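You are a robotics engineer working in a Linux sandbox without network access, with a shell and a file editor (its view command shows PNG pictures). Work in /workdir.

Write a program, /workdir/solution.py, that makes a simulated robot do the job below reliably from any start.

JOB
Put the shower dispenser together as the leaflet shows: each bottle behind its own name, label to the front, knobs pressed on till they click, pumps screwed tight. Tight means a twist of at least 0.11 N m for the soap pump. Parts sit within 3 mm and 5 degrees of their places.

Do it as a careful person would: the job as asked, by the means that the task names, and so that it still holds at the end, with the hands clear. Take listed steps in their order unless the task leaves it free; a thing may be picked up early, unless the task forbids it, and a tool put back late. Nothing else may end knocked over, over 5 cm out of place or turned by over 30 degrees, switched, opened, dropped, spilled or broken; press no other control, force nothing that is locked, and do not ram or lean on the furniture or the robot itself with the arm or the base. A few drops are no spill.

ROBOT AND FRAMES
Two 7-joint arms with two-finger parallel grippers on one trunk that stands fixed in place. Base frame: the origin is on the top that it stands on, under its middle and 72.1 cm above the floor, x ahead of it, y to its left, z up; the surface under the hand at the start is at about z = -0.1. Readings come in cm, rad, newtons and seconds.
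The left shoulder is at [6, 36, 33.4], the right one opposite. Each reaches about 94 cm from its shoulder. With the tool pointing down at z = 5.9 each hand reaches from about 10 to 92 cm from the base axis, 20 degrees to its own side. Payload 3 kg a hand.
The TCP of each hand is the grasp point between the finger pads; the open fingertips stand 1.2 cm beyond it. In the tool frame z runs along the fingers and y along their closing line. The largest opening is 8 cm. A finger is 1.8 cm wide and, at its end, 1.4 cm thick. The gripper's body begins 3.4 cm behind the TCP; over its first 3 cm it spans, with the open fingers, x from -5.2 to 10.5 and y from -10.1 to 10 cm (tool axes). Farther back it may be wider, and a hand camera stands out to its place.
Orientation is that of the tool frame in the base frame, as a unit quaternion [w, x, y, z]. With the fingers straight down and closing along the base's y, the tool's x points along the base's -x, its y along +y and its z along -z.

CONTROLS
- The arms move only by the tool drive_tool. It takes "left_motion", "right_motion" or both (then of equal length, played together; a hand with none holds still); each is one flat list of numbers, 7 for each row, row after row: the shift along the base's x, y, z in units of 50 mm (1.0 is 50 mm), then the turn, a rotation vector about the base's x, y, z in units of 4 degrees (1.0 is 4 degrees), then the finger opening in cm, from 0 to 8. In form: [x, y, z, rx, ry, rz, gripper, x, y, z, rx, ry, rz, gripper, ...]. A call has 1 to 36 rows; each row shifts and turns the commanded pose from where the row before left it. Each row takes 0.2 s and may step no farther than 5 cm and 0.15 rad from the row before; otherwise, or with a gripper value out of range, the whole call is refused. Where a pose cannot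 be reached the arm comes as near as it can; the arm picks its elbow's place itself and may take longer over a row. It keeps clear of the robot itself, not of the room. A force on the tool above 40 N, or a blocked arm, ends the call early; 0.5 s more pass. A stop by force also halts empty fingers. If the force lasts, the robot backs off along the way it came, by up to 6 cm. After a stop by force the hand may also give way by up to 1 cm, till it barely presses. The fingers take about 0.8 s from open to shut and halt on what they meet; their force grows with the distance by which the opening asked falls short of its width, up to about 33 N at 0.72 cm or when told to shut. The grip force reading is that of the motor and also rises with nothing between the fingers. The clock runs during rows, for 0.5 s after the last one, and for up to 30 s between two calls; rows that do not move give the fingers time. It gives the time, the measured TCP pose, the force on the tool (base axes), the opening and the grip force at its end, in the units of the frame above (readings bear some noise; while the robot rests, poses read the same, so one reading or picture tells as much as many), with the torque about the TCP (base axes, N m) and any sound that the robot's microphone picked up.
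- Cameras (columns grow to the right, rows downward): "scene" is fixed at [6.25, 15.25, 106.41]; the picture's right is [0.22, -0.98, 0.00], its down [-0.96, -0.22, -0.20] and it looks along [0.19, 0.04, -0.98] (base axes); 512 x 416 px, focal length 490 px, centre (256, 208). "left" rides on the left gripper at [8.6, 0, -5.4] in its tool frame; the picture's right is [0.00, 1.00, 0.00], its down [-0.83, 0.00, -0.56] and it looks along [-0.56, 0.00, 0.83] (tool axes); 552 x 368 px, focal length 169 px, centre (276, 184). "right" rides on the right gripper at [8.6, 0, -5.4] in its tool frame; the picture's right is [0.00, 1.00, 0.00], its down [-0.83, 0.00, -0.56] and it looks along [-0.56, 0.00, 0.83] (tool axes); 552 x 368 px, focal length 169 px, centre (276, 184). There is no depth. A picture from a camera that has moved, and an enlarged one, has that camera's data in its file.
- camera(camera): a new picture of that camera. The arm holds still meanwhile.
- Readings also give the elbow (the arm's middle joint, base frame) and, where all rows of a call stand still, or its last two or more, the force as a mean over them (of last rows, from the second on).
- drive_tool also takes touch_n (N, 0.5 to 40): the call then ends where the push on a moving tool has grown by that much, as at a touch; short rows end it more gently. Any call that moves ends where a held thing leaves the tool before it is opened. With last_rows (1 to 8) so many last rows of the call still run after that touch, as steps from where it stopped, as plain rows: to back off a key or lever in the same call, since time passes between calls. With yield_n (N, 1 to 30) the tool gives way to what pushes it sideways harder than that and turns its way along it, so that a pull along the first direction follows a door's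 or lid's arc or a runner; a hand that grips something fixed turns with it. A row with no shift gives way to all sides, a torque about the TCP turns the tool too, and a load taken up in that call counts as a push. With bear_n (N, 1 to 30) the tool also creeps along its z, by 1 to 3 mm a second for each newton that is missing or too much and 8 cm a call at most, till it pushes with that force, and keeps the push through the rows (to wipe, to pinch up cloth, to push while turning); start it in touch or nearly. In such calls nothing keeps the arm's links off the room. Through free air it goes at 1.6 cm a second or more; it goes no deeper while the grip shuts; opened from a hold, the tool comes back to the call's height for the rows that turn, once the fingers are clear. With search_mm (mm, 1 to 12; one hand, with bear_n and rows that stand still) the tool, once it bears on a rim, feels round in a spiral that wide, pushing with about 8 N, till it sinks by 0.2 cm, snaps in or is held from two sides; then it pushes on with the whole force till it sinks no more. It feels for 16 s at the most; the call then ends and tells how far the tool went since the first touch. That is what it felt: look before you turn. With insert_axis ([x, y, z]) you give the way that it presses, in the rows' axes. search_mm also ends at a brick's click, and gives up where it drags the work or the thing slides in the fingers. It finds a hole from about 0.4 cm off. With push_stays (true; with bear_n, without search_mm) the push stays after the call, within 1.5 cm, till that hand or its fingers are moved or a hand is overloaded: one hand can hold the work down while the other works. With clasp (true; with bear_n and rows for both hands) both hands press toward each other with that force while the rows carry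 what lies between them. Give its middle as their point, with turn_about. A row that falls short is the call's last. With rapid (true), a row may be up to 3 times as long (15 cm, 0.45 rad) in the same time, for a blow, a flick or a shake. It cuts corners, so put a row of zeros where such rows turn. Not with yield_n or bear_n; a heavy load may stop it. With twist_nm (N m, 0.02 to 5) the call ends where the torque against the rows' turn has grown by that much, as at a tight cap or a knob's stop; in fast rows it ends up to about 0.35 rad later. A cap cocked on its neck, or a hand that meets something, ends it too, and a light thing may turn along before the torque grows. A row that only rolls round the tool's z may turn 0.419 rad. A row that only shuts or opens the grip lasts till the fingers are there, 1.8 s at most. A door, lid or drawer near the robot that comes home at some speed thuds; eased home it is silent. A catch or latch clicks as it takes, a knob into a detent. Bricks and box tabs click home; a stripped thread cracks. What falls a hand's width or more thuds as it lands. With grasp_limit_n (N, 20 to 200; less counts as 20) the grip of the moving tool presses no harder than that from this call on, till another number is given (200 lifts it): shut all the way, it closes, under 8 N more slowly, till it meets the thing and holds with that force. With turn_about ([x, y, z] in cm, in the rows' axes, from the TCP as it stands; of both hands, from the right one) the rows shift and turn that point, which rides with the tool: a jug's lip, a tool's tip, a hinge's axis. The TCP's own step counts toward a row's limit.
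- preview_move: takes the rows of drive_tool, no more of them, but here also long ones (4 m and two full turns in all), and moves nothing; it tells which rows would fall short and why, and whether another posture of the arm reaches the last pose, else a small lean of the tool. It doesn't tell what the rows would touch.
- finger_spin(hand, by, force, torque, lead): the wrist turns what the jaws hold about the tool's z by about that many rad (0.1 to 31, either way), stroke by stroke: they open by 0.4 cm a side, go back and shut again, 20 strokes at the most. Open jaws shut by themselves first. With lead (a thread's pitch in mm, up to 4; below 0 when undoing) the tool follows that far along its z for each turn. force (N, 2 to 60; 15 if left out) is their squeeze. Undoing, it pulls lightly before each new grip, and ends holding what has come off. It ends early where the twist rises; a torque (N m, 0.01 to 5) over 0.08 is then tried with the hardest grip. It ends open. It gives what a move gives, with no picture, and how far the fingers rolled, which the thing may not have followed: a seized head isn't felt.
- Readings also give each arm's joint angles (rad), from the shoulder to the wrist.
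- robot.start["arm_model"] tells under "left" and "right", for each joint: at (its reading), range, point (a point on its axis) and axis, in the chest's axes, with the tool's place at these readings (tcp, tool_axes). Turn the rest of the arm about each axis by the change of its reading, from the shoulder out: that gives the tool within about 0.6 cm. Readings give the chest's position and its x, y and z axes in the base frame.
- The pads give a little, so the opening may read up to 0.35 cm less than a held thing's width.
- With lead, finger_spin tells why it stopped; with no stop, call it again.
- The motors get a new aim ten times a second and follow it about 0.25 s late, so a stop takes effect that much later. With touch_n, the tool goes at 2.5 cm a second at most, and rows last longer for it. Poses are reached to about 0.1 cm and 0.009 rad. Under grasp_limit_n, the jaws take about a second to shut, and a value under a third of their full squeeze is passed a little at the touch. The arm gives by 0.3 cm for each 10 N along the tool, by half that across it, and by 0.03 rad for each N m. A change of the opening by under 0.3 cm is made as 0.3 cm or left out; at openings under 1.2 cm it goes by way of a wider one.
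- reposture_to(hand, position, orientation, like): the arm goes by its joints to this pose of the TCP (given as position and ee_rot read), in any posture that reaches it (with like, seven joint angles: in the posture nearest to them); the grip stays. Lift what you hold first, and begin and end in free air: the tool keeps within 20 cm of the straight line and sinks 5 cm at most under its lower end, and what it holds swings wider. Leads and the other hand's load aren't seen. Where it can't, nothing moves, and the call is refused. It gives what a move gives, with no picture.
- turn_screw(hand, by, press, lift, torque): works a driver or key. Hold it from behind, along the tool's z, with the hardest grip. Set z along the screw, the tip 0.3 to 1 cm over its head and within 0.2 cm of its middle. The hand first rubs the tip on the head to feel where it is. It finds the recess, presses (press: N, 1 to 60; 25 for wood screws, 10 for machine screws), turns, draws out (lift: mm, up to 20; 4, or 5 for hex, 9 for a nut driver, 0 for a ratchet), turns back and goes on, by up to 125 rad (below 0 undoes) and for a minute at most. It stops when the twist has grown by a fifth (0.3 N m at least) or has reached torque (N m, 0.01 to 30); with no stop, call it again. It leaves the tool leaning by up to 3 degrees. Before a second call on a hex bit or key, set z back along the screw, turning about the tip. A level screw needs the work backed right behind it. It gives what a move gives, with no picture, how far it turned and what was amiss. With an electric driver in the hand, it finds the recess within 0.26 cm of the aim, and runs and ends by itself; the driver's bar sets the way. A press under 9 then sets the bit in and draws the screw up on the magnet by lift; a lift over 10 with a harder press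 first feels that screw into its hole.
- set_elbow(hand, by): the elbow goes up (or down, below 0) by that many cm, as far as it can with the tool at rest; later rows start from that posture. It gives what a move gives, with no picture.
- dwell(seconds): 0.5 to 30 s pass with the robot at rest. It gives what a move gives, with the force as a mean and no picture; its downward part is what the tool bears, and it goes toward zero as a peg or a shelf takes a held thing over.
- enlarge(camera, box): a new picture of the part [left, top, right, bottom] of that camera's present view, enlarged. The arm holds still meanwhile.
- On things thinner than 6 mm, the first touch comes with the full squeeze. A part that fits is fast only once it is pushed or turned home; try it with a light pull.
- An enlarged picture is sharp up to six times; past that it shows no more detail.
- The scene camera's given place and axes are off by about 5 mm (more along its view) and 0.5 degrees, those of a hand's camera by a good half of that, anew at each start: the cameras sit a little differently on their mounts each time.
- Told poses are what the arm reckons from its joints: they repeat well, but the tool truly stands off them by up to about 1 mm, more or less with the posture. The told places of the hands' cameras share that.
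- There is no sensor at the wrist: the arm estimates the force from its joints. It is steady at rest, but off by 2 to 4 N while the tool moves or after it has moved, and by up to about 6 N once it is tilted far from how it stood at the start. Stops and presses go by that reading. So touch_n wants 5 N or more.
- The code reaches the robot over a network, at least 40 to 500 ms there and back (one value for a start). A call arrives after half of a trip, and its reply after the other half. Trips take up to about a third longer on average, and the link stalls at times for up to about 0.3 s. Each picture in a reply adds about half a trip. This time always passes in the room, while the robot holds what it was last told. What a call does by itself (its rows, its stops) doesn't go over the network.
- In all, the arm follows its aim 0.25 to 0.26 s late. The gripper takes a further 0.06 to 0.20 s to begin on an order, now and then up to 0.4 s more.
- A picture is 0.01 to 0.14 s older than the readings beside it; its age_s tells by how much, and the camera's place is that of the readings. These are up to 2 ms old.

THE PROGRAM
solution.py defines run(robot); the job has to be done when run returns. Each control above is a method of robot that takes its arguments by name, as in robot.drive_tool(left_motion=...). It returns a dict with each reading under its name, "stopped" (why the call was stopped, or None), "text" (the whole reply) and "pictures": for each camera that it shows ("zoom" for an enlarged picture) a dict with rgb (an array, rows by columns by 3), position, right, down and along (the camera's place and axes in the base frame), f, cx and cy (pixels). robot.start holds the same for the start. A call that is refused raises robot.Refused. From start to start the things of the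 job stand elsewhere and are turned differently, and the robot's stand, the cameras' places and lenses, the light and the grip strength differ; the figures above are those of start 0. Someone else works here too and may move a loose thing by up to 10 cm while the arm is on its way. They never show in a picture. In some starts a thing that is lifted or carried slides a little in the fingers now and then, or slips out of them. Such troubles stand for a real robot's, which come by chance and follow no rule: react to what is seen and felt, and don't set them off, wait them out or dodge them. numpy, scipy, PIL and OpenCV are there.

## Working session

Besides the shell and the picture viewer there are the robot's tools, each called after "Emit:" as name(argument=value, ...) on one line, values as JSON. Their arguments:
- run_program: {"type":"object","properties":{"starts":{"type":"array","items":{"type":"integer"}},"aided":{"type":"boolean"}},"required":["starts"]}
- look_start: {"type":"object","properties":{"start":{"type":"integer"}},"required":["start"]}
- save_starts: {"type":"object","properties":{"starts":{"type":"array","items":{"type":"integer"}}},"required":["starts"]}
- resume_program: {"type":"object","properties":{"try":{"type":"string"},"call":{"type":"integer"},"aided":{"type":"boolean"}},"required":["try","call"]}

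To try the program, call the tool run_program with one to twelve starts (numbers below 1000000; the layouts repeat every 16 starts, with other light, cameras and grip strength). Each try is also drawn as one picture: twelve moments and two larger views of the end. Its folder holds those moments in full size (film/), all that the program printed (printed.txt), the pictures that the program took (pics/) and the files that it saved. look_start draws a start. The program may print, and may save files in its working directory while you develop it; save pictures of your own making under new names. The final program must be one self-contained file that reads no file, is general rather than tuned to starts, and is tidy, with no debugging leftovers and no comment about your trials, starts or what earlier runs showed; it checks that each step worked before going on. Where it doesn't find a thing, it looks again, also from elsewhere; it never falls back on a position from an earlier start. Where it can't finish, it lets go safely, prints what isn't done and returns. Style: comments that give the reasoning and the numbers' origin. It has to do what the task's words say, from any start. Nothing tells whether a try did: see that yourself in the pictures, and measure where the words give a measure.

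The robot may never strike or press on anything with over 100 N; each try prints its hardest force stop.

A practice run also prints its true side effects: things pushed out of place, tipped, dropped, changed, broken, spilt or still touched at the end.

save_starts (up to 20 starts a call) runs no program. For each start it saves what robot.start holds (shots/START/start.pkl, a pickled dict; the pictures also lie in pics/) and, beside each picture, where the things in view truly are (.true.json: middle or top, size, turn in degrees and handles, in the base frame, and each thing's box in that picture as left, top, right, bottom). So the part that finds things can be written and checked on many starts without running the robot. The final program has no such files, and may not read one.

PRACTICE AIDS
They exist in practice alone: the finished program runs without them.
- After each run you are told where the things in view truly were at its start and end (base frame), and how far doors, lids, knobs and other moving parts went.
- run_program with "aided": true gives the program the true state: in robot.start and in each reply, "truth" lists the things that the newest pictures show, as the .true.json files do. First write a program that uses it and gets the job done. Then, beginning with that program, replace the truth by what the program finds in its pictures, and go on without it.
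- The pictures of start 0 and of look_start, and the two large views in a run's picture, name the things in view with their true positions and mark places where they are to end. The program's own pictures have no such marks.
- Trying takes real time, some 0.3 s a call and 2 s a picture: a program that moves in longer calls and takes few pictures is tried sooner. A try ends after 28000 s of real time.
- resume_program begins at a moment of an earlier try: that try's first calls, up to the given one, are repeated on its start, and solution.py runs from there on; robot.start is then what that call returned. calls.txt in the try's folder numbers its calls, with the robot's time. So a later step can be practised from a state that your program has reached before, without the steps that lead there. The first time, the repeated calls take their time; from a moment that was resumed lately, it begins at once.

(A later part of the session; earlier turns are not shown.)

```bash
cd /workdir && cat src/78_handle.py src/80_job.py
```

```text
# ---------------------------------------------------------------------------
# Taking parts and setting them down
# ---------------------------------------------------------------------------

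class Handling:
    GAPE = 1.4          # how much wider than a part the fingers open to take it
    LOOSE = 0.7         # ... and to let it go
    TOUCH = 7.0         # N; the force estimate is off by up to 4 N in motion

    def __init__(self, survey):
        self.survey, self.kit, self.eyes, self.body, self.room = survey, survey.kit, survey.eyes, survey.body, survey.room
        self.tried = []     # (hand, posture) of the ways tried with the present part

    def clear_of(self, part, pose, tool):
        """How far the hand has to go straight up to be off the part, or the part out of what it stands in."""
        fingers = apply(pose, part.shape.corners)[:, 2].max() - tool[2, 3] + 1.9
        caddy = self.kit.caddy.pose
        if min(apart(pose, caddy @ seat) for seat in part.seats) < 4:
            return max(fingers, part.entry + 0.6)
        if part.shape is PUMP and tilt(pose) < 0.5:
            return TUBE + 0.8
        return fingers

    def dips(self, hand, part, poses, holds, spare):
        """Body.dips for each pose of the part and hold on it. Equal tool poses are planned once."""
        goals = np.array(poses) @ np.array(holds)
        keys = np.round(goals[:, :3].reshape(len(goals), -1), 2) + 0.0
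        _, first, back = np.unique(keys, axis=0, return_index=True, return_inverse=True)
        heights = [self.clear_of(part, poses[k % len(poses)], goals[k]) for k in first]
        openings = np.array([part.span_at(holds[k % len(holds)]) + spare for k in first])
        costs, joints = self.body.dips(hand, goals[first], heights, openings, self.body.surroundings(part))
        return costs[back.ravel()], joints[back.ravel()]

    def picks(self, part, cornered=False):
        """(cost, hand, hold, postures) of each way to take the part, the cheapest first."""
        found, holds = [], part.present_holds(cornered)
        for hand in HANDS * bool(holds):
            costs, joints = self.dips(hand, part, [part.pose], [hold for _, hold in holds], self.GAPE)
            found += [(cost + extra, hand, hold, postures)
                      for (extra, hold), cost, postures in zip(holds, costs, joints) if np.isfinite(cost)]
        if not cornered and sum(pick[0] < 3 for pick in found) < 5:
            return self.picks(part, True)
        return sorted(found, key=lambda pick: pick[0])

    def costs(self, hand, part, holds, poses, spare):
        """A table of what it costs to have the part in each of these holds (rows) at each of these poses."""
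        costs = self.dips(hand, part, list(poses) * len(holds), [hold for hold in holds for _ in poses], spare)[0]
        return costs.reshape(len(holds), -1)

    def ways(self, part, picks, targets, onward=0.0):
        """Those picks with which the part can go to one of the targets, at their whole cost, the cheapest first."""
        found = []
        for hand in HANDS:
            own = [pick for pick in picks if pick[1] == hand]
            if own and len(targets):
                ends = (self.costs(hand, part, [pick[2] for pick in own], targets, self.LOOSE) + onward).min(1)
                found += [(pick[0] + end, *pick[1:]) for pick, end in zip(own, ends) if np.isfinite(end)]
        return sorted(found, key=lambda way: way[0])

    def free_spots(self, part, hands, rest=np.eye(4)):
        """Poses with room all round, well within these hands' reach. A pump stands only in the rack."""
        room, body, kit = self.room, self.body, self.kit
        yaws = np.array([spin(z=heading(kit.caddy.pose) + yaw) for yaw in ALL_ROUND]) @ rest
        if part.shape is PUMP and tilt(rest) < 0.5:
            others = [pump.pose for pump in kit.pumps if pump is not part and pump.pose is not None]
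            return np.vstack([frame(hole) @ yaws for hole in apply(kit.rack.pose, RACK_HOLES)
                              if all(apart(frame(hole), pose) > 2 for pose in others)])
        spots = apply(room.table, list(itertools.product(np.arange(-71, -15, 4), np.arange(-60, 61, 4), [room.level])))
        poses = np.array([frame(spot) @ yaws for spot in spots])
        blocks = Blocks(room.placed([part]) + [(BAR, room.bar_rest)] + body.fixed)
        gaps = blocks.gap(*carried(poses.reshape(-1, 4, 4), load_balls(part.shape, np.eye(4))), 8.0).reshape(len(spots), -1)
        unease = sum(np.maximum(np.abs(np.linalg.norm((spots - body.arms[hand].shoulder)[:, :2], axis=1) - 51) - 12, 0)
                     for hand in hands) - 2 * gaps.max(1)
        chosen = []
        for k in np.argsort(unease):
            if len(chosen) < 5 and gaps[k].max() > 2 and all(np.linalg.norm(spots[k] - spots[other]) > 9 for other in chosen):
                chosen.append(k)
        return poses[chosen][gaps[chosen] > 2]

    def stations(self, part, hand, hold):
        """Poses in which this hand might leave the part, and what it would cost to get it from each to its seat."""
        extras, holds = (np.array(column) for column in zip(*part.holds))
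        seats = [self.kit.caddy.pose @ seat for seat in self.kit.free_seats(part)]
        poses, costs = [], []
        for taker in HANDS if part.is_firm(hold) or not part.fallen else ():
            spots = self.free_spots(part, {hand, taker})
            if len(spots):
                onward = extras + self.costs(taker, part, holds, seats, self.LOOSE).min(1)
                best = np.argsort(onward)[:3]
                poses += list(spots)
                # A spot with no known way on is still better than none.
                costs += list((onward[best, None] + self.costs(taker, part, holds[best], spots, self.GAPE)).min(0, initial=20))
        if part.fallen:
            # If this hold cannot stand it up, it is laid in the open, where a better one can be had.
            # A knob that is let go leaning by less than 40 degrees rights itself.
            least = min(costs, default=0)
            for lean, extra in [(np.pi / 2, 8)] + [(0.45, 2), (2.1, 10)] * (part.shape is KNOB):
                rests = [lying(part.shape, roll, lean) for roll in rad(np.arange(0, 360, 90 if part.shape is BOTTLE else 10))]
                rest = max(rests, key=lambda rest: np.min(HAND_BALLS[:, :3] @ (rest @ hold)[2, :3]))
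                spots = self.free_spots(part, {hand}, rest)
                poses += list(spots)
                costs += [least + extra] * len(spots)
        return poses, np.array(costs)

    def best_first(self, ways):
        """Up to eight of the ways. Each one tried counts against those like it, so that retries differ."""
        ways = list(ways)
        for _ in range(min(8, len(ways))):
            way = ways.pop(int(np.argmin([
                cost + 0.7 * sum(hand == used and np.abs(postures[0] - joints).max() < 0.4 for used, joints in self.tried)
                for cost, hand, _, postures in ways])))
            self.tried.append((way[1], way[3][0]))
            yield way

    def way_in(self, hand, part, pose, hold, joints, spare):
        """Postures from travelling height down to the hold on the part, or None."""
        body = self.body
        balls = np.vstack([HAND_BALLS, finger_balls(part.span_at(hold) + spare)])
        way = body.way_out(hand, joints[1], balls, self.room.blocks([part], [(part.shape, pose)]),
                           load_balls(part.shape, inverse(hold)), body.surroundings(part))
        return way and [*way[::-1], joints[0]]

    def come_near(self, hand, way):
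        """Travel to the start of a way in. Its tool poses from there, or None if the robot won't go it."""
        if way is None:
            return None
        rolled = [way[-1] + angle * (np.arange(7) == 6) for angle in ALL_ROUND[::3]]
        try:
            self.body.travel(hand, way[0], [joints for leg in zip(way, way[1:]) for joints in np.linspace(*leg, 3)] + rolled)
        except NoWay as reason:
            print('   no way', reason) #DEV
            return None
        poses = list(self.body.arms[hand].tool_pose(way))
        return poses[1:] if self.body.can_glide(hand, poses[1:] + poses[-2::-1]) else None

    def approach(self, part, ways):
        """Bring open fingers over the part, in the first of these ways that the robot can go: (hand, hold)."""
        body = self.body
        for cost, hand, hold, joints in self.best_first(ways):
            print('take', part.name, hand, round(cost, 2), P(hold), joints[0]) #DEV
            poses = self.come_near(hand, self.way_in(hand, part, part.pose, hold, joints, self.GAPE))
            if poses:
                break
        else:
            raise NoWay(f"the {part.name} is out of reach")
        body.set_opening(hand, part.span_at(hold) + self.GAPE)
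        view = self.eyes.wide(hand)
        if part.seat is None:
            self.survey.confirm(part, view, roughly=True)
        for gone in self.survey.review(view):
            raise Trouble(f"the {gone.name} is not where it was")
        body.descend(hand, poses[:-1])
        print('   legs', len(poses), 'drift', body.joints(hand) - joints[1]) #DEV
        return hand, hold

    def grip(self, hand, part, hold):
        """Go down to the hold from straight above it, and shut the fingers."""
        body, goal = self.body, part.pose @ hold
        body.glide_exactly(hand, shift(z=body.tool(hand)[2, 3] - goal[2, 3]) @ goal, 0.08)
        body.step_to(hand, goal, speed=2.5, touch_n=self.TOUCH)
        if apart(body.tool(hand), goal) > 0.25:
            raise Trouble(f"the fingers met something on their way round the {part.name}")
        grip = inverse(body.tool(hand)) @ part.pose
        # At full speed the jaws would hit the dish's thin rim with a jolt.
        body.set_opening(hand, 0, wait=3, grasp_limit_n=30.0 if part.shape is DISH else 200.0)
        print('   width', body.opening(hand)) #DEV
        if not 0.6 * part.width_at(hold) < body.opening(hand) < part.span_at(hold) + 0.3:
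            raise Trouble(f"the fingers did not close on the {part.name}")
        body.load[hand] = part, grip

    def take(self, part, ways):
        """Grip and lift the part. Returns the hand."""
        planned = part.pose
        hand, hold = self.approach(part, ways)
        self.survey.confirm(part, self.eyes.close(hand, part.corners(), 2.0))
        if angle_between(part.pose, planned) > 0.7:
            raise Trouble(f"the label of the {part.name} is on another side than it seemed")
        self.grip(hand, part, hold)
        self.body.rise(hand)
        self.measure_grip(hand)
        return hand

    def measure_grip(self, hand):
        """See how the part really sits in the fingers. The pads leave it little play but along their faces."""
        body, eyes, (part, grip) = self.body, self.eyes, self.body.load[hand]
        if not part.is_firm(inverse(grip)):
            return
        body.settle()
        tool = body.tool(hand)
        part.pose = tool @ grip
        view = eyes.close(hand, part.corners(), 1.0)
        spread = (0.3, 0.05, 0.1, 0.02, 0.05, 0.05 if part.period else 0)
        pose, support = eyes.measure(part, part.pose, [view], spread, (0.6, 0.2, 0, 0), axes=tool)
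        if support < 0.68:
            # Under the usual 0.7 to 0.85: it may have slid or swung between the pads.
            wide = eyes.wide(hand)
            slid = [tool @ shift(x, 0, z) @ spin(y=angle) @ grip for x in np.arange(-1.2, 1.3, 0.6)
                    for z in np.arange(-0.5, 1.6, 0.5) for angle in np.sinh(np.linspace(-3, 3, 15)) / 8]
            found = [(likeness(wide, part, trial, wide.robot)[0], trial) for trial in slid]
            for _, trial in sorted(found, key=lambda entry: -entry[0])[:6]:
                trial = eyes.measure(part, trial, [wide], (0.5, 0.05, 0.5, 0.02, 0.2, spread[5]), (0.6, 0.2), axes=tool)[0]
                trial, better = eyes.measure(part, trial, [view], spread, (0.2, 0, 0), axes=tool)
                if better > support + 0.05:
                    pose, support = trial, better
        part.pose, body.load[hand] = pose, (part, inverse(tool) @ pose)
        d = body.load[hand][1] @ inverse(grip); print('   grip', d[:3, 3], np.degrees(turn_vector(d[:3, :3])), round(support, 2)) #DEV
        show(view, [(part.shape, part.pose)], 'grip') #DEV
        change = body.load[hand][1] @ inverse(grip)
        if apart(change, np.eye(4)) > 0.5 or angle_between(change, np.eye(4)) > 0.15:
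            raise Trouble(f"the {part.name} has slid in the fingers, so its way is planned anew")

    def bring(self, hand, targets, onward=0.0):
        """Carry the load to just over the handiest of these poses; returns its index."""
        part, grip = self.body.load[hand]
        raised = [shift(z=0.2) @ target for target in targets]
        costs, joints = self.dips(hand, part, raised, [inverse(grip)], self.LOOSE)
        costs += onward
        for _, _, k, _ in self.best_first((costs[k], hand, k, joints[k]) for k in np.flatnonzero(np.isfinite(costs))):
            poses = self.come_near(hand, self.way_in(hand, part, raised[k], inverse(grip), joints[k], self.LOOSE))
            if poses:
                self.body.descend(hand, poses[:-1])
                print('   legs', len(poses), 'drift', self.body.joints(hand) - joints[k, 1], joints[k, 1]) #DEV
                return k
        raise NoWay(f"the {part.name} cannot be brought to its place as it is held")

    def hold_at(self, hand, pose):
        self.body.glide_exactly(hand, pose @ inverse(self.body.load[hand][1]))

    def lower(self, hand, pose, beyond=0.5, force=TOUCH, speed=1.5):
        """Let the load down toward a pose until it meets something. Returns how far above it that is."""
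        part = self.body.load[hand][0]
        self.body.step(hand, UP * (pose[2, 3] - part.pose[2, 3] - beyond), speed=speed, touch_n=force)
        print('   lowered', P(inverse(pose) @ part.pose), self.body.force(hand), bool(self.body.readings["stopped"])) #DEV
        return part.pose[2, 3] - pose[2, 3]

    def set_down(self, hand):
        """Leave the load on the table or in the rack, to take it anew from there."""
        (part, grip), rack = self.body.load[hand], self.kit.rack
        spots, onward = self.stations(part, hand, inverse(grip))
        spot = spots[self.bring(hand, spots, onward)]
        print('   station', P(spot)) #DEV
        in_rack = part.shape is PUMP and tilt(spot) < 0.5
        if in_rack:
            view = self.eyes.close(hand, rack.corners(), 1.0)
            seen = self.eyes.measure(rack, rack.pose, [view], (0.3, 0.3, 0, 0, 0, 0.01), (0.4, 0.15, 0))[0]
            print('   rack', P(inverse(rack.pose) @ seen)); show(view, [(RACK, seen)], 'rack') #DEV
            spot, rack.pose = seen @ inverse(rack.pose) @ spot, seen
        self.measure_grip(hand)
        self.hold_at(hand, shift(z=1.0 + TUBE if in_rack else 2.0) @ spot)
        if self.lower(hand, spot, speed=2.0) > (0.4 if tilt(spot) < 0.1 else 1.5):
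            raise Trouble(f"something is under the {part.name}")
        self.body.release(hand, self.GAPE)
        part.pose, part.askew, part.fallen = spot, False, False
        self.body.rise(hand)
        if tilt(spot) > 0.1:
            part.lose()


# ---------------------------------------------------------------------------
# The job
# ---------------------------------------------------------------------------

class Job:
    ATTEMPTS = 12       # for each part
    DETOUR = 2.0        # the cost of setting a part down on the way, against that of awkward postures

    def __init__(self, robot):
        self.kit = Kit()
        self.room = Room(self.kit.things)
        self.body = Body(robot, self.room)
        self.eyes = Eyes(self.body)
        self.survey = Survey(self.kit, self.eyes)
        self.handling = Handling(self.survey)
        self.fitting = Fitting(self.handling)
        self.robot = robot #DEV

    def work(self):
        if not self.insist("looking round", self.survey.begin, lambda: self.room.bar_rest is not None, 4):
            return
        for part in self.kit.parts:
            checkpoint(self, self.kit.parts.index(part)) #DEV
            # Later parts can go on over one that is in its place, even if it couldn't be confirmed.
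            if not self.assemble(part) and part.seat is None:
                return

    def insist(self, what, step, is_done, attempts):
        for _ in range(attempts):
            try:
                self.clear_hands()
                step()
            except Trouble as trouble:
                print(f"{what}: {trouble}")
                print('TROUBLE at call', self.robot.n) #DEV
                checkpoint(self, f't{self.robot.n}') #DEV
            if is_done():
                return True
        return False

    def assemble(self, part):
        def step():
            self.survey.locate(self.kit.caddy, part, *self.kit.bottles, *self.kit.pumps)
            if part.seat is None:
                self.place(part)
            elif not part.doubts % 2 and part.shape in (KNOB, PUMP) and not part.clicked:
                self.fitting.fasten(part)
            if part.seat is not None and not part.done:
                self.fitting.check(part)

        self.handling.tried.clear()
        return self.insist(part.name, step, lambda: part.done, self.ATTEMPTS)

    def place(self, part):
        """Carry the part to its seat or, if no good hold suits both ends, to a spot from where one does."""
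        handling, kit = self.handling, self.kit
        hand = next((hand for hand, load in self.body.load.items() if load), None)
        if hand is None:
            if not part.fallen:
                self.survey.find_label(part)
            picks = handling.picks(part)
            seats = [kit.caddy.pose @ seat for seat in kit.free_seats(part)]
            ways = handling.ways(part, [pick for pick in picks if part.is_ready(pick[2])], seats)
            if picks and (not ways or ways[0][0] > picks[0][0] + self.DETOUR):
                relays = handling.ways(part, picks[:20], *handling.stations(part, *picks[0][1:3]))
                if not ways or (relays and relays[0][0] + self.DETOUR < ways[0][0]):
                    print('RELAY') #DEV
                    return handling.set_down(handling.take(part, relays))
            hand = handling.take(part, ways)
        if not (part.is_ready(inverse(self.body.load[hand][1])) and self.fitting.fit(hand)):
            handling.set_down(hand)

    def clear_hands(self):
        body = self.body
        for hand in HANDS:
            # What is in its seat may be fast there, and must not be pulled on.
            if body.load[hand] and body.load[hand][0].seat is not None:
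                body.release(hand)
            if not body.load[hand] and body.asked[hand] == 0:
                body.set_opening(hand, body.opening(hand) + 1.0, wait=3)
            body.rise(hand)

    def leave(self):
        """Put down whatever is still held, if need be right under the hand, and get clear."""
        body = self.body
        for hand in HANDS:
            if body.load[hand]:
                self.insist("putting down", lambda: body.load[hand] and self.handling.set_down(hand),
                            lambda: not body.load[hand], 2)
            if body.load[hand]:
                body.trail[hand].append(body.tool(hand))
                height = body.load[hand][0].corners()[:, 2].min() - self.room.level
                body.step(hand, -height * UP, touch_n=self.handling.TOUCH)
                body.release(hand)
        self.clear_hands()


def run(robot):
    robot = Proxy(robot) #DEV
    job = Job(robot)
    for stage in (job.work, job.leave):
        try:
            stage()
        except Exception as trouble:     # whatever went wrong, the hands still have to let go and get clear
            print(f"Stopped: {trouble}.")
            import traceback; print(traceback.format_exc()) #DEV
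    missing = [part.name for part in job.kit.parts if not part.done]
    print("Not done: " + ", ".join(missing) if missing else "The dispenser is put together.")
    print('cpu', time.process_time()) #DEV
```

```bash
cd /workdir && cat src/55_kit.py src/20_parts.py; cat dev/hook.py
```

```text
# ---------------------------------------------------------------------------
# The kit: how each part is held and where it belongs
# ---------------------------------------------------------------------------

def pointing_down(yaw, pitch=0.0):
    """Tool axes with the fingers down. The hand camera looks along the heading yaw; pitch lowers its gaze."""
    return spin(z=yaw) @ spin(y=np.pi + pitch)


ALL_ROUND = rad(np.arange(0, 360, 30))
HALF_TURNS = (0, np.pi)
# A hand may lean about its closing line, which helps near an arm's foot and beside tall things.
LEANS = (0, 0.3, -0.3, 0.6, -0.6)
FINE_LEANS = (*LEANS, 0.15, -0.15, 0.45, -0.45, 0.8, -0.8)


def holds_at(places, yaws, leans=LEANS):
    """(cost, tool pose in the part's frame) for each (x, y, z, cost) place of the grasp point."""
    return [(cost + 3 * abs(lean), shift(x, y, z) @ pointing_down(yaw, lean))
            for x, y, z, cost in places for yaw in yaws for lean in leans]


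def lying(shape, roll=0.0, lean=np.pi / 2):
    """The pose of a shape that has fallen over, on the table's top and centred on the origin."""
    pose = spin(y=lean) @ spin(z=roll)
    corners = apply(pose, shape.corners[shape.corners[:, 2] >= 0])
    return shift(*-corners.mean(0)[:2], -corners[:, 2].min()) @ pose


# Where to take a part that has fallen over: (distance above its axis, height on the part, cost).
# The distance keeps the fingertips off the table, and the palm off a bottle's body.
FALLEN_GRASPS = {BOTTLE: [(1.4, 6.5, 0), (1.4, 4.0, 0.3), (0, 10.7, 1.0)],
                 KNOB: [(0.55, 1.7, 0), (0.55, 1.0, 0.5), (0, 0.4, 0)],
                 PUMP: [(0.2, 1.2, 0), (0.4, -3.0, 3.0), (0.7, -6.0, 4.0)]}
# (height, width): below that height a part has another width than where it is usually held.
LOWER_WIDTHS = {BOTTLE: [(9.0, 5.2)], PUMP: [(-1.0, 0.5), (2.6, 3.2)]}
# Less good holds for tight corners: a knob off the pads' middle, a bottle from the side.
SPARE_HOLDS = {KNOB: [(cost, spin(z=yaw) @ hold) for yaw in rad(np.arange(0, 360, 6)) for cost, hold in
                      holds_at([(x, 0, 1.65, 1.0) for x in (0.5, -0.5)], [0], np.arange(-0.9, 0.91, 0.15))],
               BOTTLE: holds_at([(0, 0, 10.7, 0)], ALL_ROUND + rad(15), (*LEANS, 0.9, -0.9, -1.2))}


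class Part(Thing):
    """A thing that goes into the dispenser."""

    def __init__(self, name, shape, colour, rests, period, width, holds, seats, entry):
        super().__init__(name, shape, colour, rests, period)
        self.width = width          # between the fingers, in its usual holds
        self.holds = holds
        self.fallen = False         # whether it lies so that its usual holds are no use
        self.seats = seats          # poses in the caddy's frame, all equally right
        self.entry = entry          # how far above its seat it can first touch something
        self.seat = None            # its pose in the caddy's frame, once it is in there
        self.done = False           # seen in its seat and, for a knob or a pump, made fast
        self.doubts = 0             # how often it has looked wrong there
        self.clicked = False        # of a knob
        self.turned = 0.0           # of a pump: how far down its thread it is (rad)
        self.clues = np.zeros(4)    # of a bottle, for each side from the front on: 1 has the label, -1 is bare

    def width_at(self, hold):
        return next((width for height, width in LOWER_WIDTHS.get(self.shape, []) if hold[2, 3] < height), self.width)

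    def span_at(self, hold):
        """The room that it takes between fingers 2.2 cm wide, which is more if they cross it aslant."""
        skew = np.arcsin(min(abs(hold[2, 1]), 0.99))
        return round(min(self.width_at(hold) / np.cos(skew) + 2.2 * np.tan(skew), 2 * self.shape.radius), 1)

    def is_firm(self, hold):
        """Whether this hold is good for more than pulling the part out of a corner."""
        return abs(hold[2, 1]) < 0.2 and hold[2, 3] > -1

    def is_ready(self, hold):
        """Whether it can go straight to its seat like this. A pump has to be held by its head for that."""
        return self.facing and self.is_firm(hold) and not (self.fallen and self.shape is PUMP)

    def present_holds(self, cornered):
        """A fallen part is best taken with the hand leaning toward its top, so that the hand can also stand it up."""
        if not self.fallen:
            return self.holds + SPARE_HOLDS.get(self.shape, []) * cornered
        sides = ALL_ROUND[::3] if self.shape is BOTTLE else ALL_ROUND if tilt(self.pose) > 2.7 else \
            np.arctan2(self.pose[2, 1], self.pose[2, 0]) + np.array([0, 0.3, -0.3] if cornered else [0])
        skews = rad(np.arange(-90, 90, 18)) if cornered and tilt(self.pose) < 2.7 else [0]
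        holds = [(cost + 2.5 * abs(lean - 0.8) + 4 * abs(skew) ** 0.3,
                  spin(z=side) @ shift(x, 0, z) @ spin(x=skew) @ pointing_down(yaw, lean * np.cos(yaw)))
                 for side in sides for x, z, cost in FALLEN_GRASPS[self.shape] for skew in skews
                 if not skew or (z == KNOB_HIGH / 2 if self.shape is KNOB else abs(skew) < 1)
                 for yaw in HALF_TURNS for lean in np.arange(0.05, 3.0, 0.3 if skew else 0.15)]
        gaps = Blocks([(self.shape, np.eye(4))]).gap(*carried(np.array([hold for _, hold in holds]), HAND_BALLS))
        return [(cost, hold) for (cost, hold), gap in zip(holds, gaps)
                if gap > 0.4 and tilt(self.pose @ hold) > 1.9 and self.span_at(hold) < 6.7]

    @property
    def facing(self):
        """Whether it is known which side is its front."""
        return self.shape is not BOTTLE or self.clues[0] > self.clues[1:].max() + 0.3


class Kit:
    def __init__(self):
        upright = [np.eye(4)]
        self.leaflet = Thing("leaflet", LEAFLET, "print", upright)
        self.caddy = Thing("caddy", CADDY, "dark", upright)
        self.rack = Thing("rack", RACK, "wood", upright)
        # No finger fits between the seated dish and the wall behind it, so it is pinched by its front rim,
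        # with the fingertips 0.3 cm above the caddy's lip.
        self.dish = Part("drip dish", DISH, "pale", upright, np.pi, 0.3,
                         holds_at([(x, y, 1.8, abs(x) / 5) for x in (0, 3.5, -3.5, 7, -7) for y in (1.85, -1.85)],
                                  HALF_TURNS, FINE_LEANS),
                         [shift(0, DISH_Y, FLOOR) @ spin(z=yaw) for yaw in HALF_TURNS], 3.3)
        # By the neck, so that the hand may face any way. The name plates will give the seats.
        self.bottles = [Part(f"{name} bottle", BOTTLE, colour, [*upright, lying(BOTTLE)], np.pi / 2, 2.4,
                             holds_at([(0, 0, 10.7, 0)], ALL_ROUND), [], 4.0) for colour, name in BOTTLE_NAMES.items()]
        # The fingertips stay above its underside, which comes to lie on the bottles.
        self.bar = Part("locking bar", BAR, "pale", [shift(z=BAR_REST), np.eye(4)], np.pi, 4.0,
                        holds_at([(x, 0, 1.33, abs(x) / 2) for x in (0, 1.5, -1.5, 5.3, -5.3)], HALF_TURNS, FINE_LEANS),
                        [shift(0, ROW_Y, SHOULDER) @ spin(z=yaw) for yaw in HALF_TURNS], 2.9)
        self.knobs = [Part(f"{nth} knob", KNOB, "pale", [*upright, lying(KNOB)], 0, 1.9,
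                           holds_at([(0, 0, 1.5, 0)], rad(np.arange(0, 360, 10)), FINE_LEANS),
                           [shift(x, ROW_Y, SHOULDER + BAR_THICK) @ spin(z=yaw)
                            for x in (-POST_X, POST_X) for yaw in ALL_ROUND], 1.4) for nth in ("first", "second")]
        # By the head, with the nozzle between the fingers: at the collar they would sweep into the knobs.
        self.pumps = [Part(f"{nth} pump", PUMP, "dark", [shift(z=RACK_HIGH), *(lying(PUMP, roll) for roll in HALF_TURNS)],
                           2 * np.pi, 2.3,
                           holds_at([(0, 0, 4.0, 0)], rad([90, -90]), (0,))
                           + holds_at([(0, 0, 4.0, 0.5)], rad([65, 90, 115, -65, -90, -115])),
                           [shift(x, ROW_Y, THREAD_TOP) for x in (-PITCH, 0, PITCH)], TUBE + 1.2)
                      for nth in ("first", "second", "third")]
        self.parts = [self.dish, *self.bottles, self.bar, *self.knobs, *self.pumps]     # in the leaflet's order
        self.things = [self.leaflet, self.caddy, self.rack, *self.parts]

    def seated(self):
        return [part for part in self.parts if part.seat is not None]

    def free_seats(self, part):
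        taken = [other.seat for other in self.seated() if other is not part and other.shape is part.shape]
        return [seat for seat in part.seats if all(apart(seat, other) > 2 for other in taken)]

    def put(self, part, seat):
        part.seat, part.pose = seat, self.caddy.pose @ seat
        part.askew = part.fallen = False

    def seat_under(self, part):
        """The free seat that the part is in, within 3 mm and 5 degrees, or None. A loose knob stands higher."""
        for seat in self.free_seats(part) * bool(part.facing):
            off = inverse(self.caddy.pose @ seat) @ part.pose
            angle, rise = (tilt(off), 1.0) if part.shape is KNOB else (angle_between(off, np.eye(4)), 0.3)
            if np.hypot(*off[:2, 3]) < 0.3 and abs(off[2, 3]) < rise and angle < rad(5):
                return seat
        return None

    def dispenser(self):
        """The caddy with all that is in it, as one thing to look for."""
        solids = [apply(part.seat, solid) for part in self.seated() for solid in part.shape.solids]
        return Thing("caddy", Shape(CADDY.solids + solids, 0.5), "print", self.caddy.rests) if solids else self.caddy

    def move_caddy(self, pose):
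        self.caddy.pose = pose
        for part in self.seated():
            part.pose = pose @ part.seat


# ---------------------------------------------------------------------------
# The parts. Sizes (cm) are measured from calibrated close-up pictures.
# A part's origin is under its middle, x runs along it and -y is its front.
# ---------------------------------------------------------------------------

FLOOR = 0.8                 # of the caddy's pockets
ROW_Y = 2.25                # the line of pockets and posts
PITCH = 6.8                 # from pocket to pocket
POST_X = 10.8
SHOULDER = 9.8              # of the seated bottles: the bar lies on it
BAR_THICK = 0.8
BAR_REST = 0.9              # height of the wooden rest that the bar comes on
BOTTLE_HIGH = 11.9
KNOB_HIGH = 2.0
FINGERTIP = 1.2             # beyond the grasp point
DISH_Y = -2.85
RACK_HIGH = 9.4             # the pumps' collars stand on the rack's top
PUMP_TOP = 4.5              # above the collar's lower rim, which is the pump's origin
TUBE = 8.8                  # below it
THREAD_TOP = 11.5           # height of the collar's rim in the caddy where the thread takes it
LEAD = 0.3                  # of the thread, per turn
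THREAD = 4 * np.pi          # it is two turns long, so the nozzle ends as it was set on

CADDY = Shape([
    box(-12, 12, -5.55, 5.55, 0, 0.55),
    box(-9.8, 9.8, -0.77, -0.43, 0.3, 4.1),
    box(-9.8, 9.8, 4.95, 5.25, 0.3, 4.75),
    box(-9.7, 9.7, -5.15, -4.95, 0.3, 1.0),
    *[solid for s in (1, -1) for solid in (
        box(s * 2.7, s * 4.1, -0.5, 5.0, 0.3, 3.45),
        box(s * 9.5, s * 9.79, -0.5, 5.0, 0.3, 3.45),
        box(s * 9.5, s * 9.69, -5.0, -0.6, 0.3, 1.0),
        lathe([(0.6, 0.3), (0.6, 9.7)], s * POST_X, ROW_Y, 20),
        lathe([(0.4, 9), (0.4, 11.65), (0.26, 11.95)], s * POST_X, ROW_Y, 20))]], 0.5)
# Openings are drawn as thin lids, which gives their rims as edges.
DISH = Shape([rounded(9.4, 2.0, 0.5, [(0.2, 0), (0, 0.4), (0, 1.4), (0.1, 1.5)]),
              rounded(9.08, 1.68, 0.2, [(0, 1.45), (0, 1.501)])])
BOTTLE = Shape([rounded(2.6, 2.6, 0.5, [(0.49, 0), (0.25, 0.07), (0.07, 0.25), (0, 0.5),
                                        (0, 8.5), (0.07, 8.75), (0.25, 8.93), (0.49, 9)]),
                lathe([(1.2, 8.5), (1.2, 11.8), (1.1, BOTTLE_HIGH)]),
                lathe([(0.89, 11.85), (0.89, BOTTLE_HIGH + 0.001)])], 0.25)
BAR = Shape([box(-12, 12, -2, 2, 0, BAR_THICK),
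             *[lathe([(r, 0.75), (r, BAR_THICK + 0.001)], x)
               for x, r in ((-POST_X, 0.46), (-PITCH, 1.29), (0, 1.29), (PITCH, 1.29), (POST_X, 0.46))]])
KNOB = Shape([lathe([(0.95, 0), (0.95, 1.55), (0.8, 1.83), (0.4, KNOB_HIGH)]),
              lathe([(0.42, -0.001), (0.42, 0.05)])], 0.12)
PUMP = Shape([lathe([(1.6, 0), (1.6, 1.8), (1.42, 2.1)]),
              lathe([(0.44, 1), (0.44, 3.6)]),
              lathe([(1.15, 3.3), (1.15, 4.4), (1.06, PUMP_TOP)]),
              box(-0.39, 0.39, -3.58, -0.5, 3.75, 4.3),
              lathe([(0.25, -TUBE), (0.25, 1)], sides=12)], 0.2)
NOZZLE = Shape(PUMP.solids[3:4], 0.2)
RACK_HOLES = [(x, 0, RACK_HIGH) for x in (-7, 0, 7)]
RACK = Shape([box(-10.5, 10.5, -2.1, 2.1, 8.5, RACK_HIGH),
              box(-10.49, -9.5, -2.09, 2.09, 0, 9), box(9.5, 10.49, -2.09, 2.09, 0, 9),
              *[lathe([(0.58, z - 0.05), (0.58, z + 0.001)], x) for x, _, z in RACK_HOLES]], 0.4)
LEAFLET_LEAN = shift(0, -9.65, 0.15) @ spin(x=rad(-30))
LEAFLET = Shape([apply(LEAFLET_LEAN, box(-21, 21, 0, 0.2, 0, 30.4))], 1.5)
LEAFLET_BERTH = Shape([box(-23, 23, -0.8, 2, 0, 32)], 30)      # it is only seen from afar, so it gets more room

# One finger, from its pad's face (y = 0) outward, in tool axes: dark pad, metal tip, shank.
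FINGER = Shape([np.array([(s * x, y, z) for s in (1, -1) for x, y, z in corners]) for corners in (
    ((0.88, 0, -0.54), (1.09, 0.83, -0.71), (0.88, 0, 0.8), (0.7, 0, 1.11), (0.4, 0, 1.21),
     (1.09, 0.83, 0.74), (0.85, 0.83, 1.0)),
    ((1.08, 0.8, -0.7), (1.08, 1.29, -0.7), (1.08, 0.8, 0.74), (1.08, 1.29, 0.64), (0.85, 1.25, 0.95)),
    ((1.07, 0.69, -0.72), (1.07, 1.43, -0.72), (1.07, 1.85, -2.6), (1.07, 2.6, -2.6),
     (1.07, 1.85, -3.7), (1.07, 2.6, -3.7)))], 0.08)
PALM = Shape([box(-2.2, 2.2, -30, 30, -9, -3.55)], 9)


# ---- development hooks (never in the final file)
import pickle, time, sys
np.set_printoptions(precision=2,suppress=True,linewidth=200)
import builtins,linecache
_log=open('log.txt','w') if __name__ not in('lib','__main__') else None
def print(*a,**k):
    if 'file' in k or _log is None: return builtins.print(*a,**k)
    builtins.print(*a,file=_log,flush=True);f=sys._getframe(1)
    if not linecache.getline(f.f_code.co_filename,f.f_lineno).rstrip().endswith('#DEV'): builtins.print(' '.join(map(str,a))[:130])
def dump(name,obj): pickle.dump(obj,open(name,'wb'))
def raw(v): return dict(rgb=v.rgb,f=v.f,cx=v.centre[0]+.5,cy=v.centre[1]+.5,position=v.told[:3,3],right=v.told[:3,0],down=v.told[:3,1],along=v.told[:3,2],camera=v.camera,opening=v.opening,robot=np.packbits(v.robot),cal=v.mount_error.copy())
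def P(T): return 'None' if T is None else f"[{T[0,3]:.2f} {T[1,3]:.2f} {T[2,3]:.2f} yaw {np.degrees(heading(T)):.1f} tilt {np.degrees(tilt(T)):.1f}]"
class Proxy:
    """counts calls; keeps the first start on resume"""
    def __init__(s,robot,start=None,n=0):
        s._r=robot; s.start=start or robot.start; s.Refused=robot.Refused; s.n=n; s.seen={}; s.last={}; s.log=open('trace.txt','w')
    def __getattr__(s,k):
        def f(**a):
            s.n+=1
            try: r=getattr(s._r,k)(**a)
            except s.Refused as e:
                s.n-=1;print('   ',s.n,k,s.last.get(a.get('hand','')+'_joint angles'),'REFUSED',e,{x:np.round(v,2).tolist() if isinstance(v,list) else v for x,v in a.items() if 'motion' not in x and x!='orientation'},file=s.log,flush=True); raise
            h=a.get('hand') or ('left' if 'left_motion' in a else 'right')
            b={x:(np.round(np.reshape(v,(-1,7)).sum(0)[:6]*[5,5,5,4,4,4],2).tolist(),len(v)//7,v[-1]) if 'motion' in x else np.round(v,2).tolist() if isinstance(v,list) else v for x,v in a.items() if x not in('orientation',)}
            rest=' | '.join(l for l in r['text'].split('\n') if not l.startswith(('left_','right_','chest','t:','truth','stops so far','head pan','left joints allow','right joints allow')))[:400] if k not in('camera','enlarge') else ''
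            print(s.n,r.get('t'),k,b,'->',r.get(h+'_position'),'F',r.get(h+'_ft_force'),'M',r.get(h+'_ft_torque'),'w',r.get(h+'_gripper_width'),r.get(h+'_grasp_force'),rest,file=s.log,flush=True)
            for t in r.get('truth') or []:
                old=s.seen.setdefault(t['name'],[]);c=np.array(t['centre'])
                if not any(np.linalg.norm(c-o[0])<.35 and abs(t.get('tilt',0)-o[1])<4 for o in old):
                    old.append((c,t.get('tilt',0)))
                    if not any(s.last.get(x+'_grasp_force',0)>8 and np.linalg.norm(c-s.last[x+'_position'])<9 for x in HANDS) or 'heard' in r['text']: print('   TRUTH',t['name'],t['centre'],t['yaw'],t.get('tilt'),file=s.log,flush=True)
            s.last.update(r)
            return r
        return f
def checkpoint(j,name):
    if not hasattr(j,'eyes'): j.eyes=j
    ts=j.room.things
    dump(f'ck_{name}.pkl',dict(n=j.robot.n,start={k:v for k,v in j.robot.start.items() if k!='truth'},cal=j.eyes.mount_error,asked=j.body.asked,trail=j.body.trail,readings={k:v for k,v in j.body.readings.items() if k not in('pictures','truth')},
        things=[{k:([ts.index(b) for b in v] if k=='bearers' else v) for k,v in vars(t).items() if k in('pose','seats','fitted','bearers','seat','done','clicked','doubts','width','turned','clues','last_pose','askew','fallen')} for t in ts],
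        room={k:v for k,v in vars(j.room).items() if k!='things'},load={h:l and (ts.index(l[0]),l[1]) for h,l in j.body.load.items()}))
    print('checkpoint',name,'call',j.robot.n) #DEV
def restore(robot,path):
    c=pickle.load(open(path,'rb'));j=Job(Proxy(robot,c['start'],c['n']));ts=j.room.things
    for t,d in zip(ts,c['things']):
        for k,v in d.items():
            if k=='facing': t.clues=np.array([1.,0,0,0])*v; t.done=d.get('seat') is not None
            elif k=='last_seen': t.last_pose=None if v is None else frame(v-t.shape.middle)
            elif k!='width': setattr(t,k,[ts[i] for i in v] if k=='bearers' else v)
    vars(j.room).update(c['room']);j.body.asked=c['asked'];j.body.trail=c.get('trail',j.body.trail);j.body.readings.update(c['readings']);j.body.readings.update(robot.start)
    for h in HANDS:
        j.eyes.mount_error[h][:]=c['cal'][h];l=c['load'][h];j.body.load[h]=l and (ts[l[0]],l[1])
    return j
_n=[0]
def show(v,placed,tag,room=None):
    im=v.rgb.copy()
    for sh,T in placed:
        s=Sighting(v,sh,lambda x:inverse(v.pose)@T,[p for p in room.placed() if p[1] is not T] if room else ());s.search(None,0)
        if len(s.points)==0: continue
        for p,q in zip(s.start,s.pull(s.moved(None),max(1,.025*s.px_per_cm))[1]): cv2.circle(im,tuple((p*8).astype(int)),7,(0,255,0) if q>.4 else (0,80,255),-1,cv2.LINE_AA,3)
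    _n[0]+=1;cv2.imwrite(f'v{_n[0]:03d}_{tag}.jpg',im[...,::-1])
```

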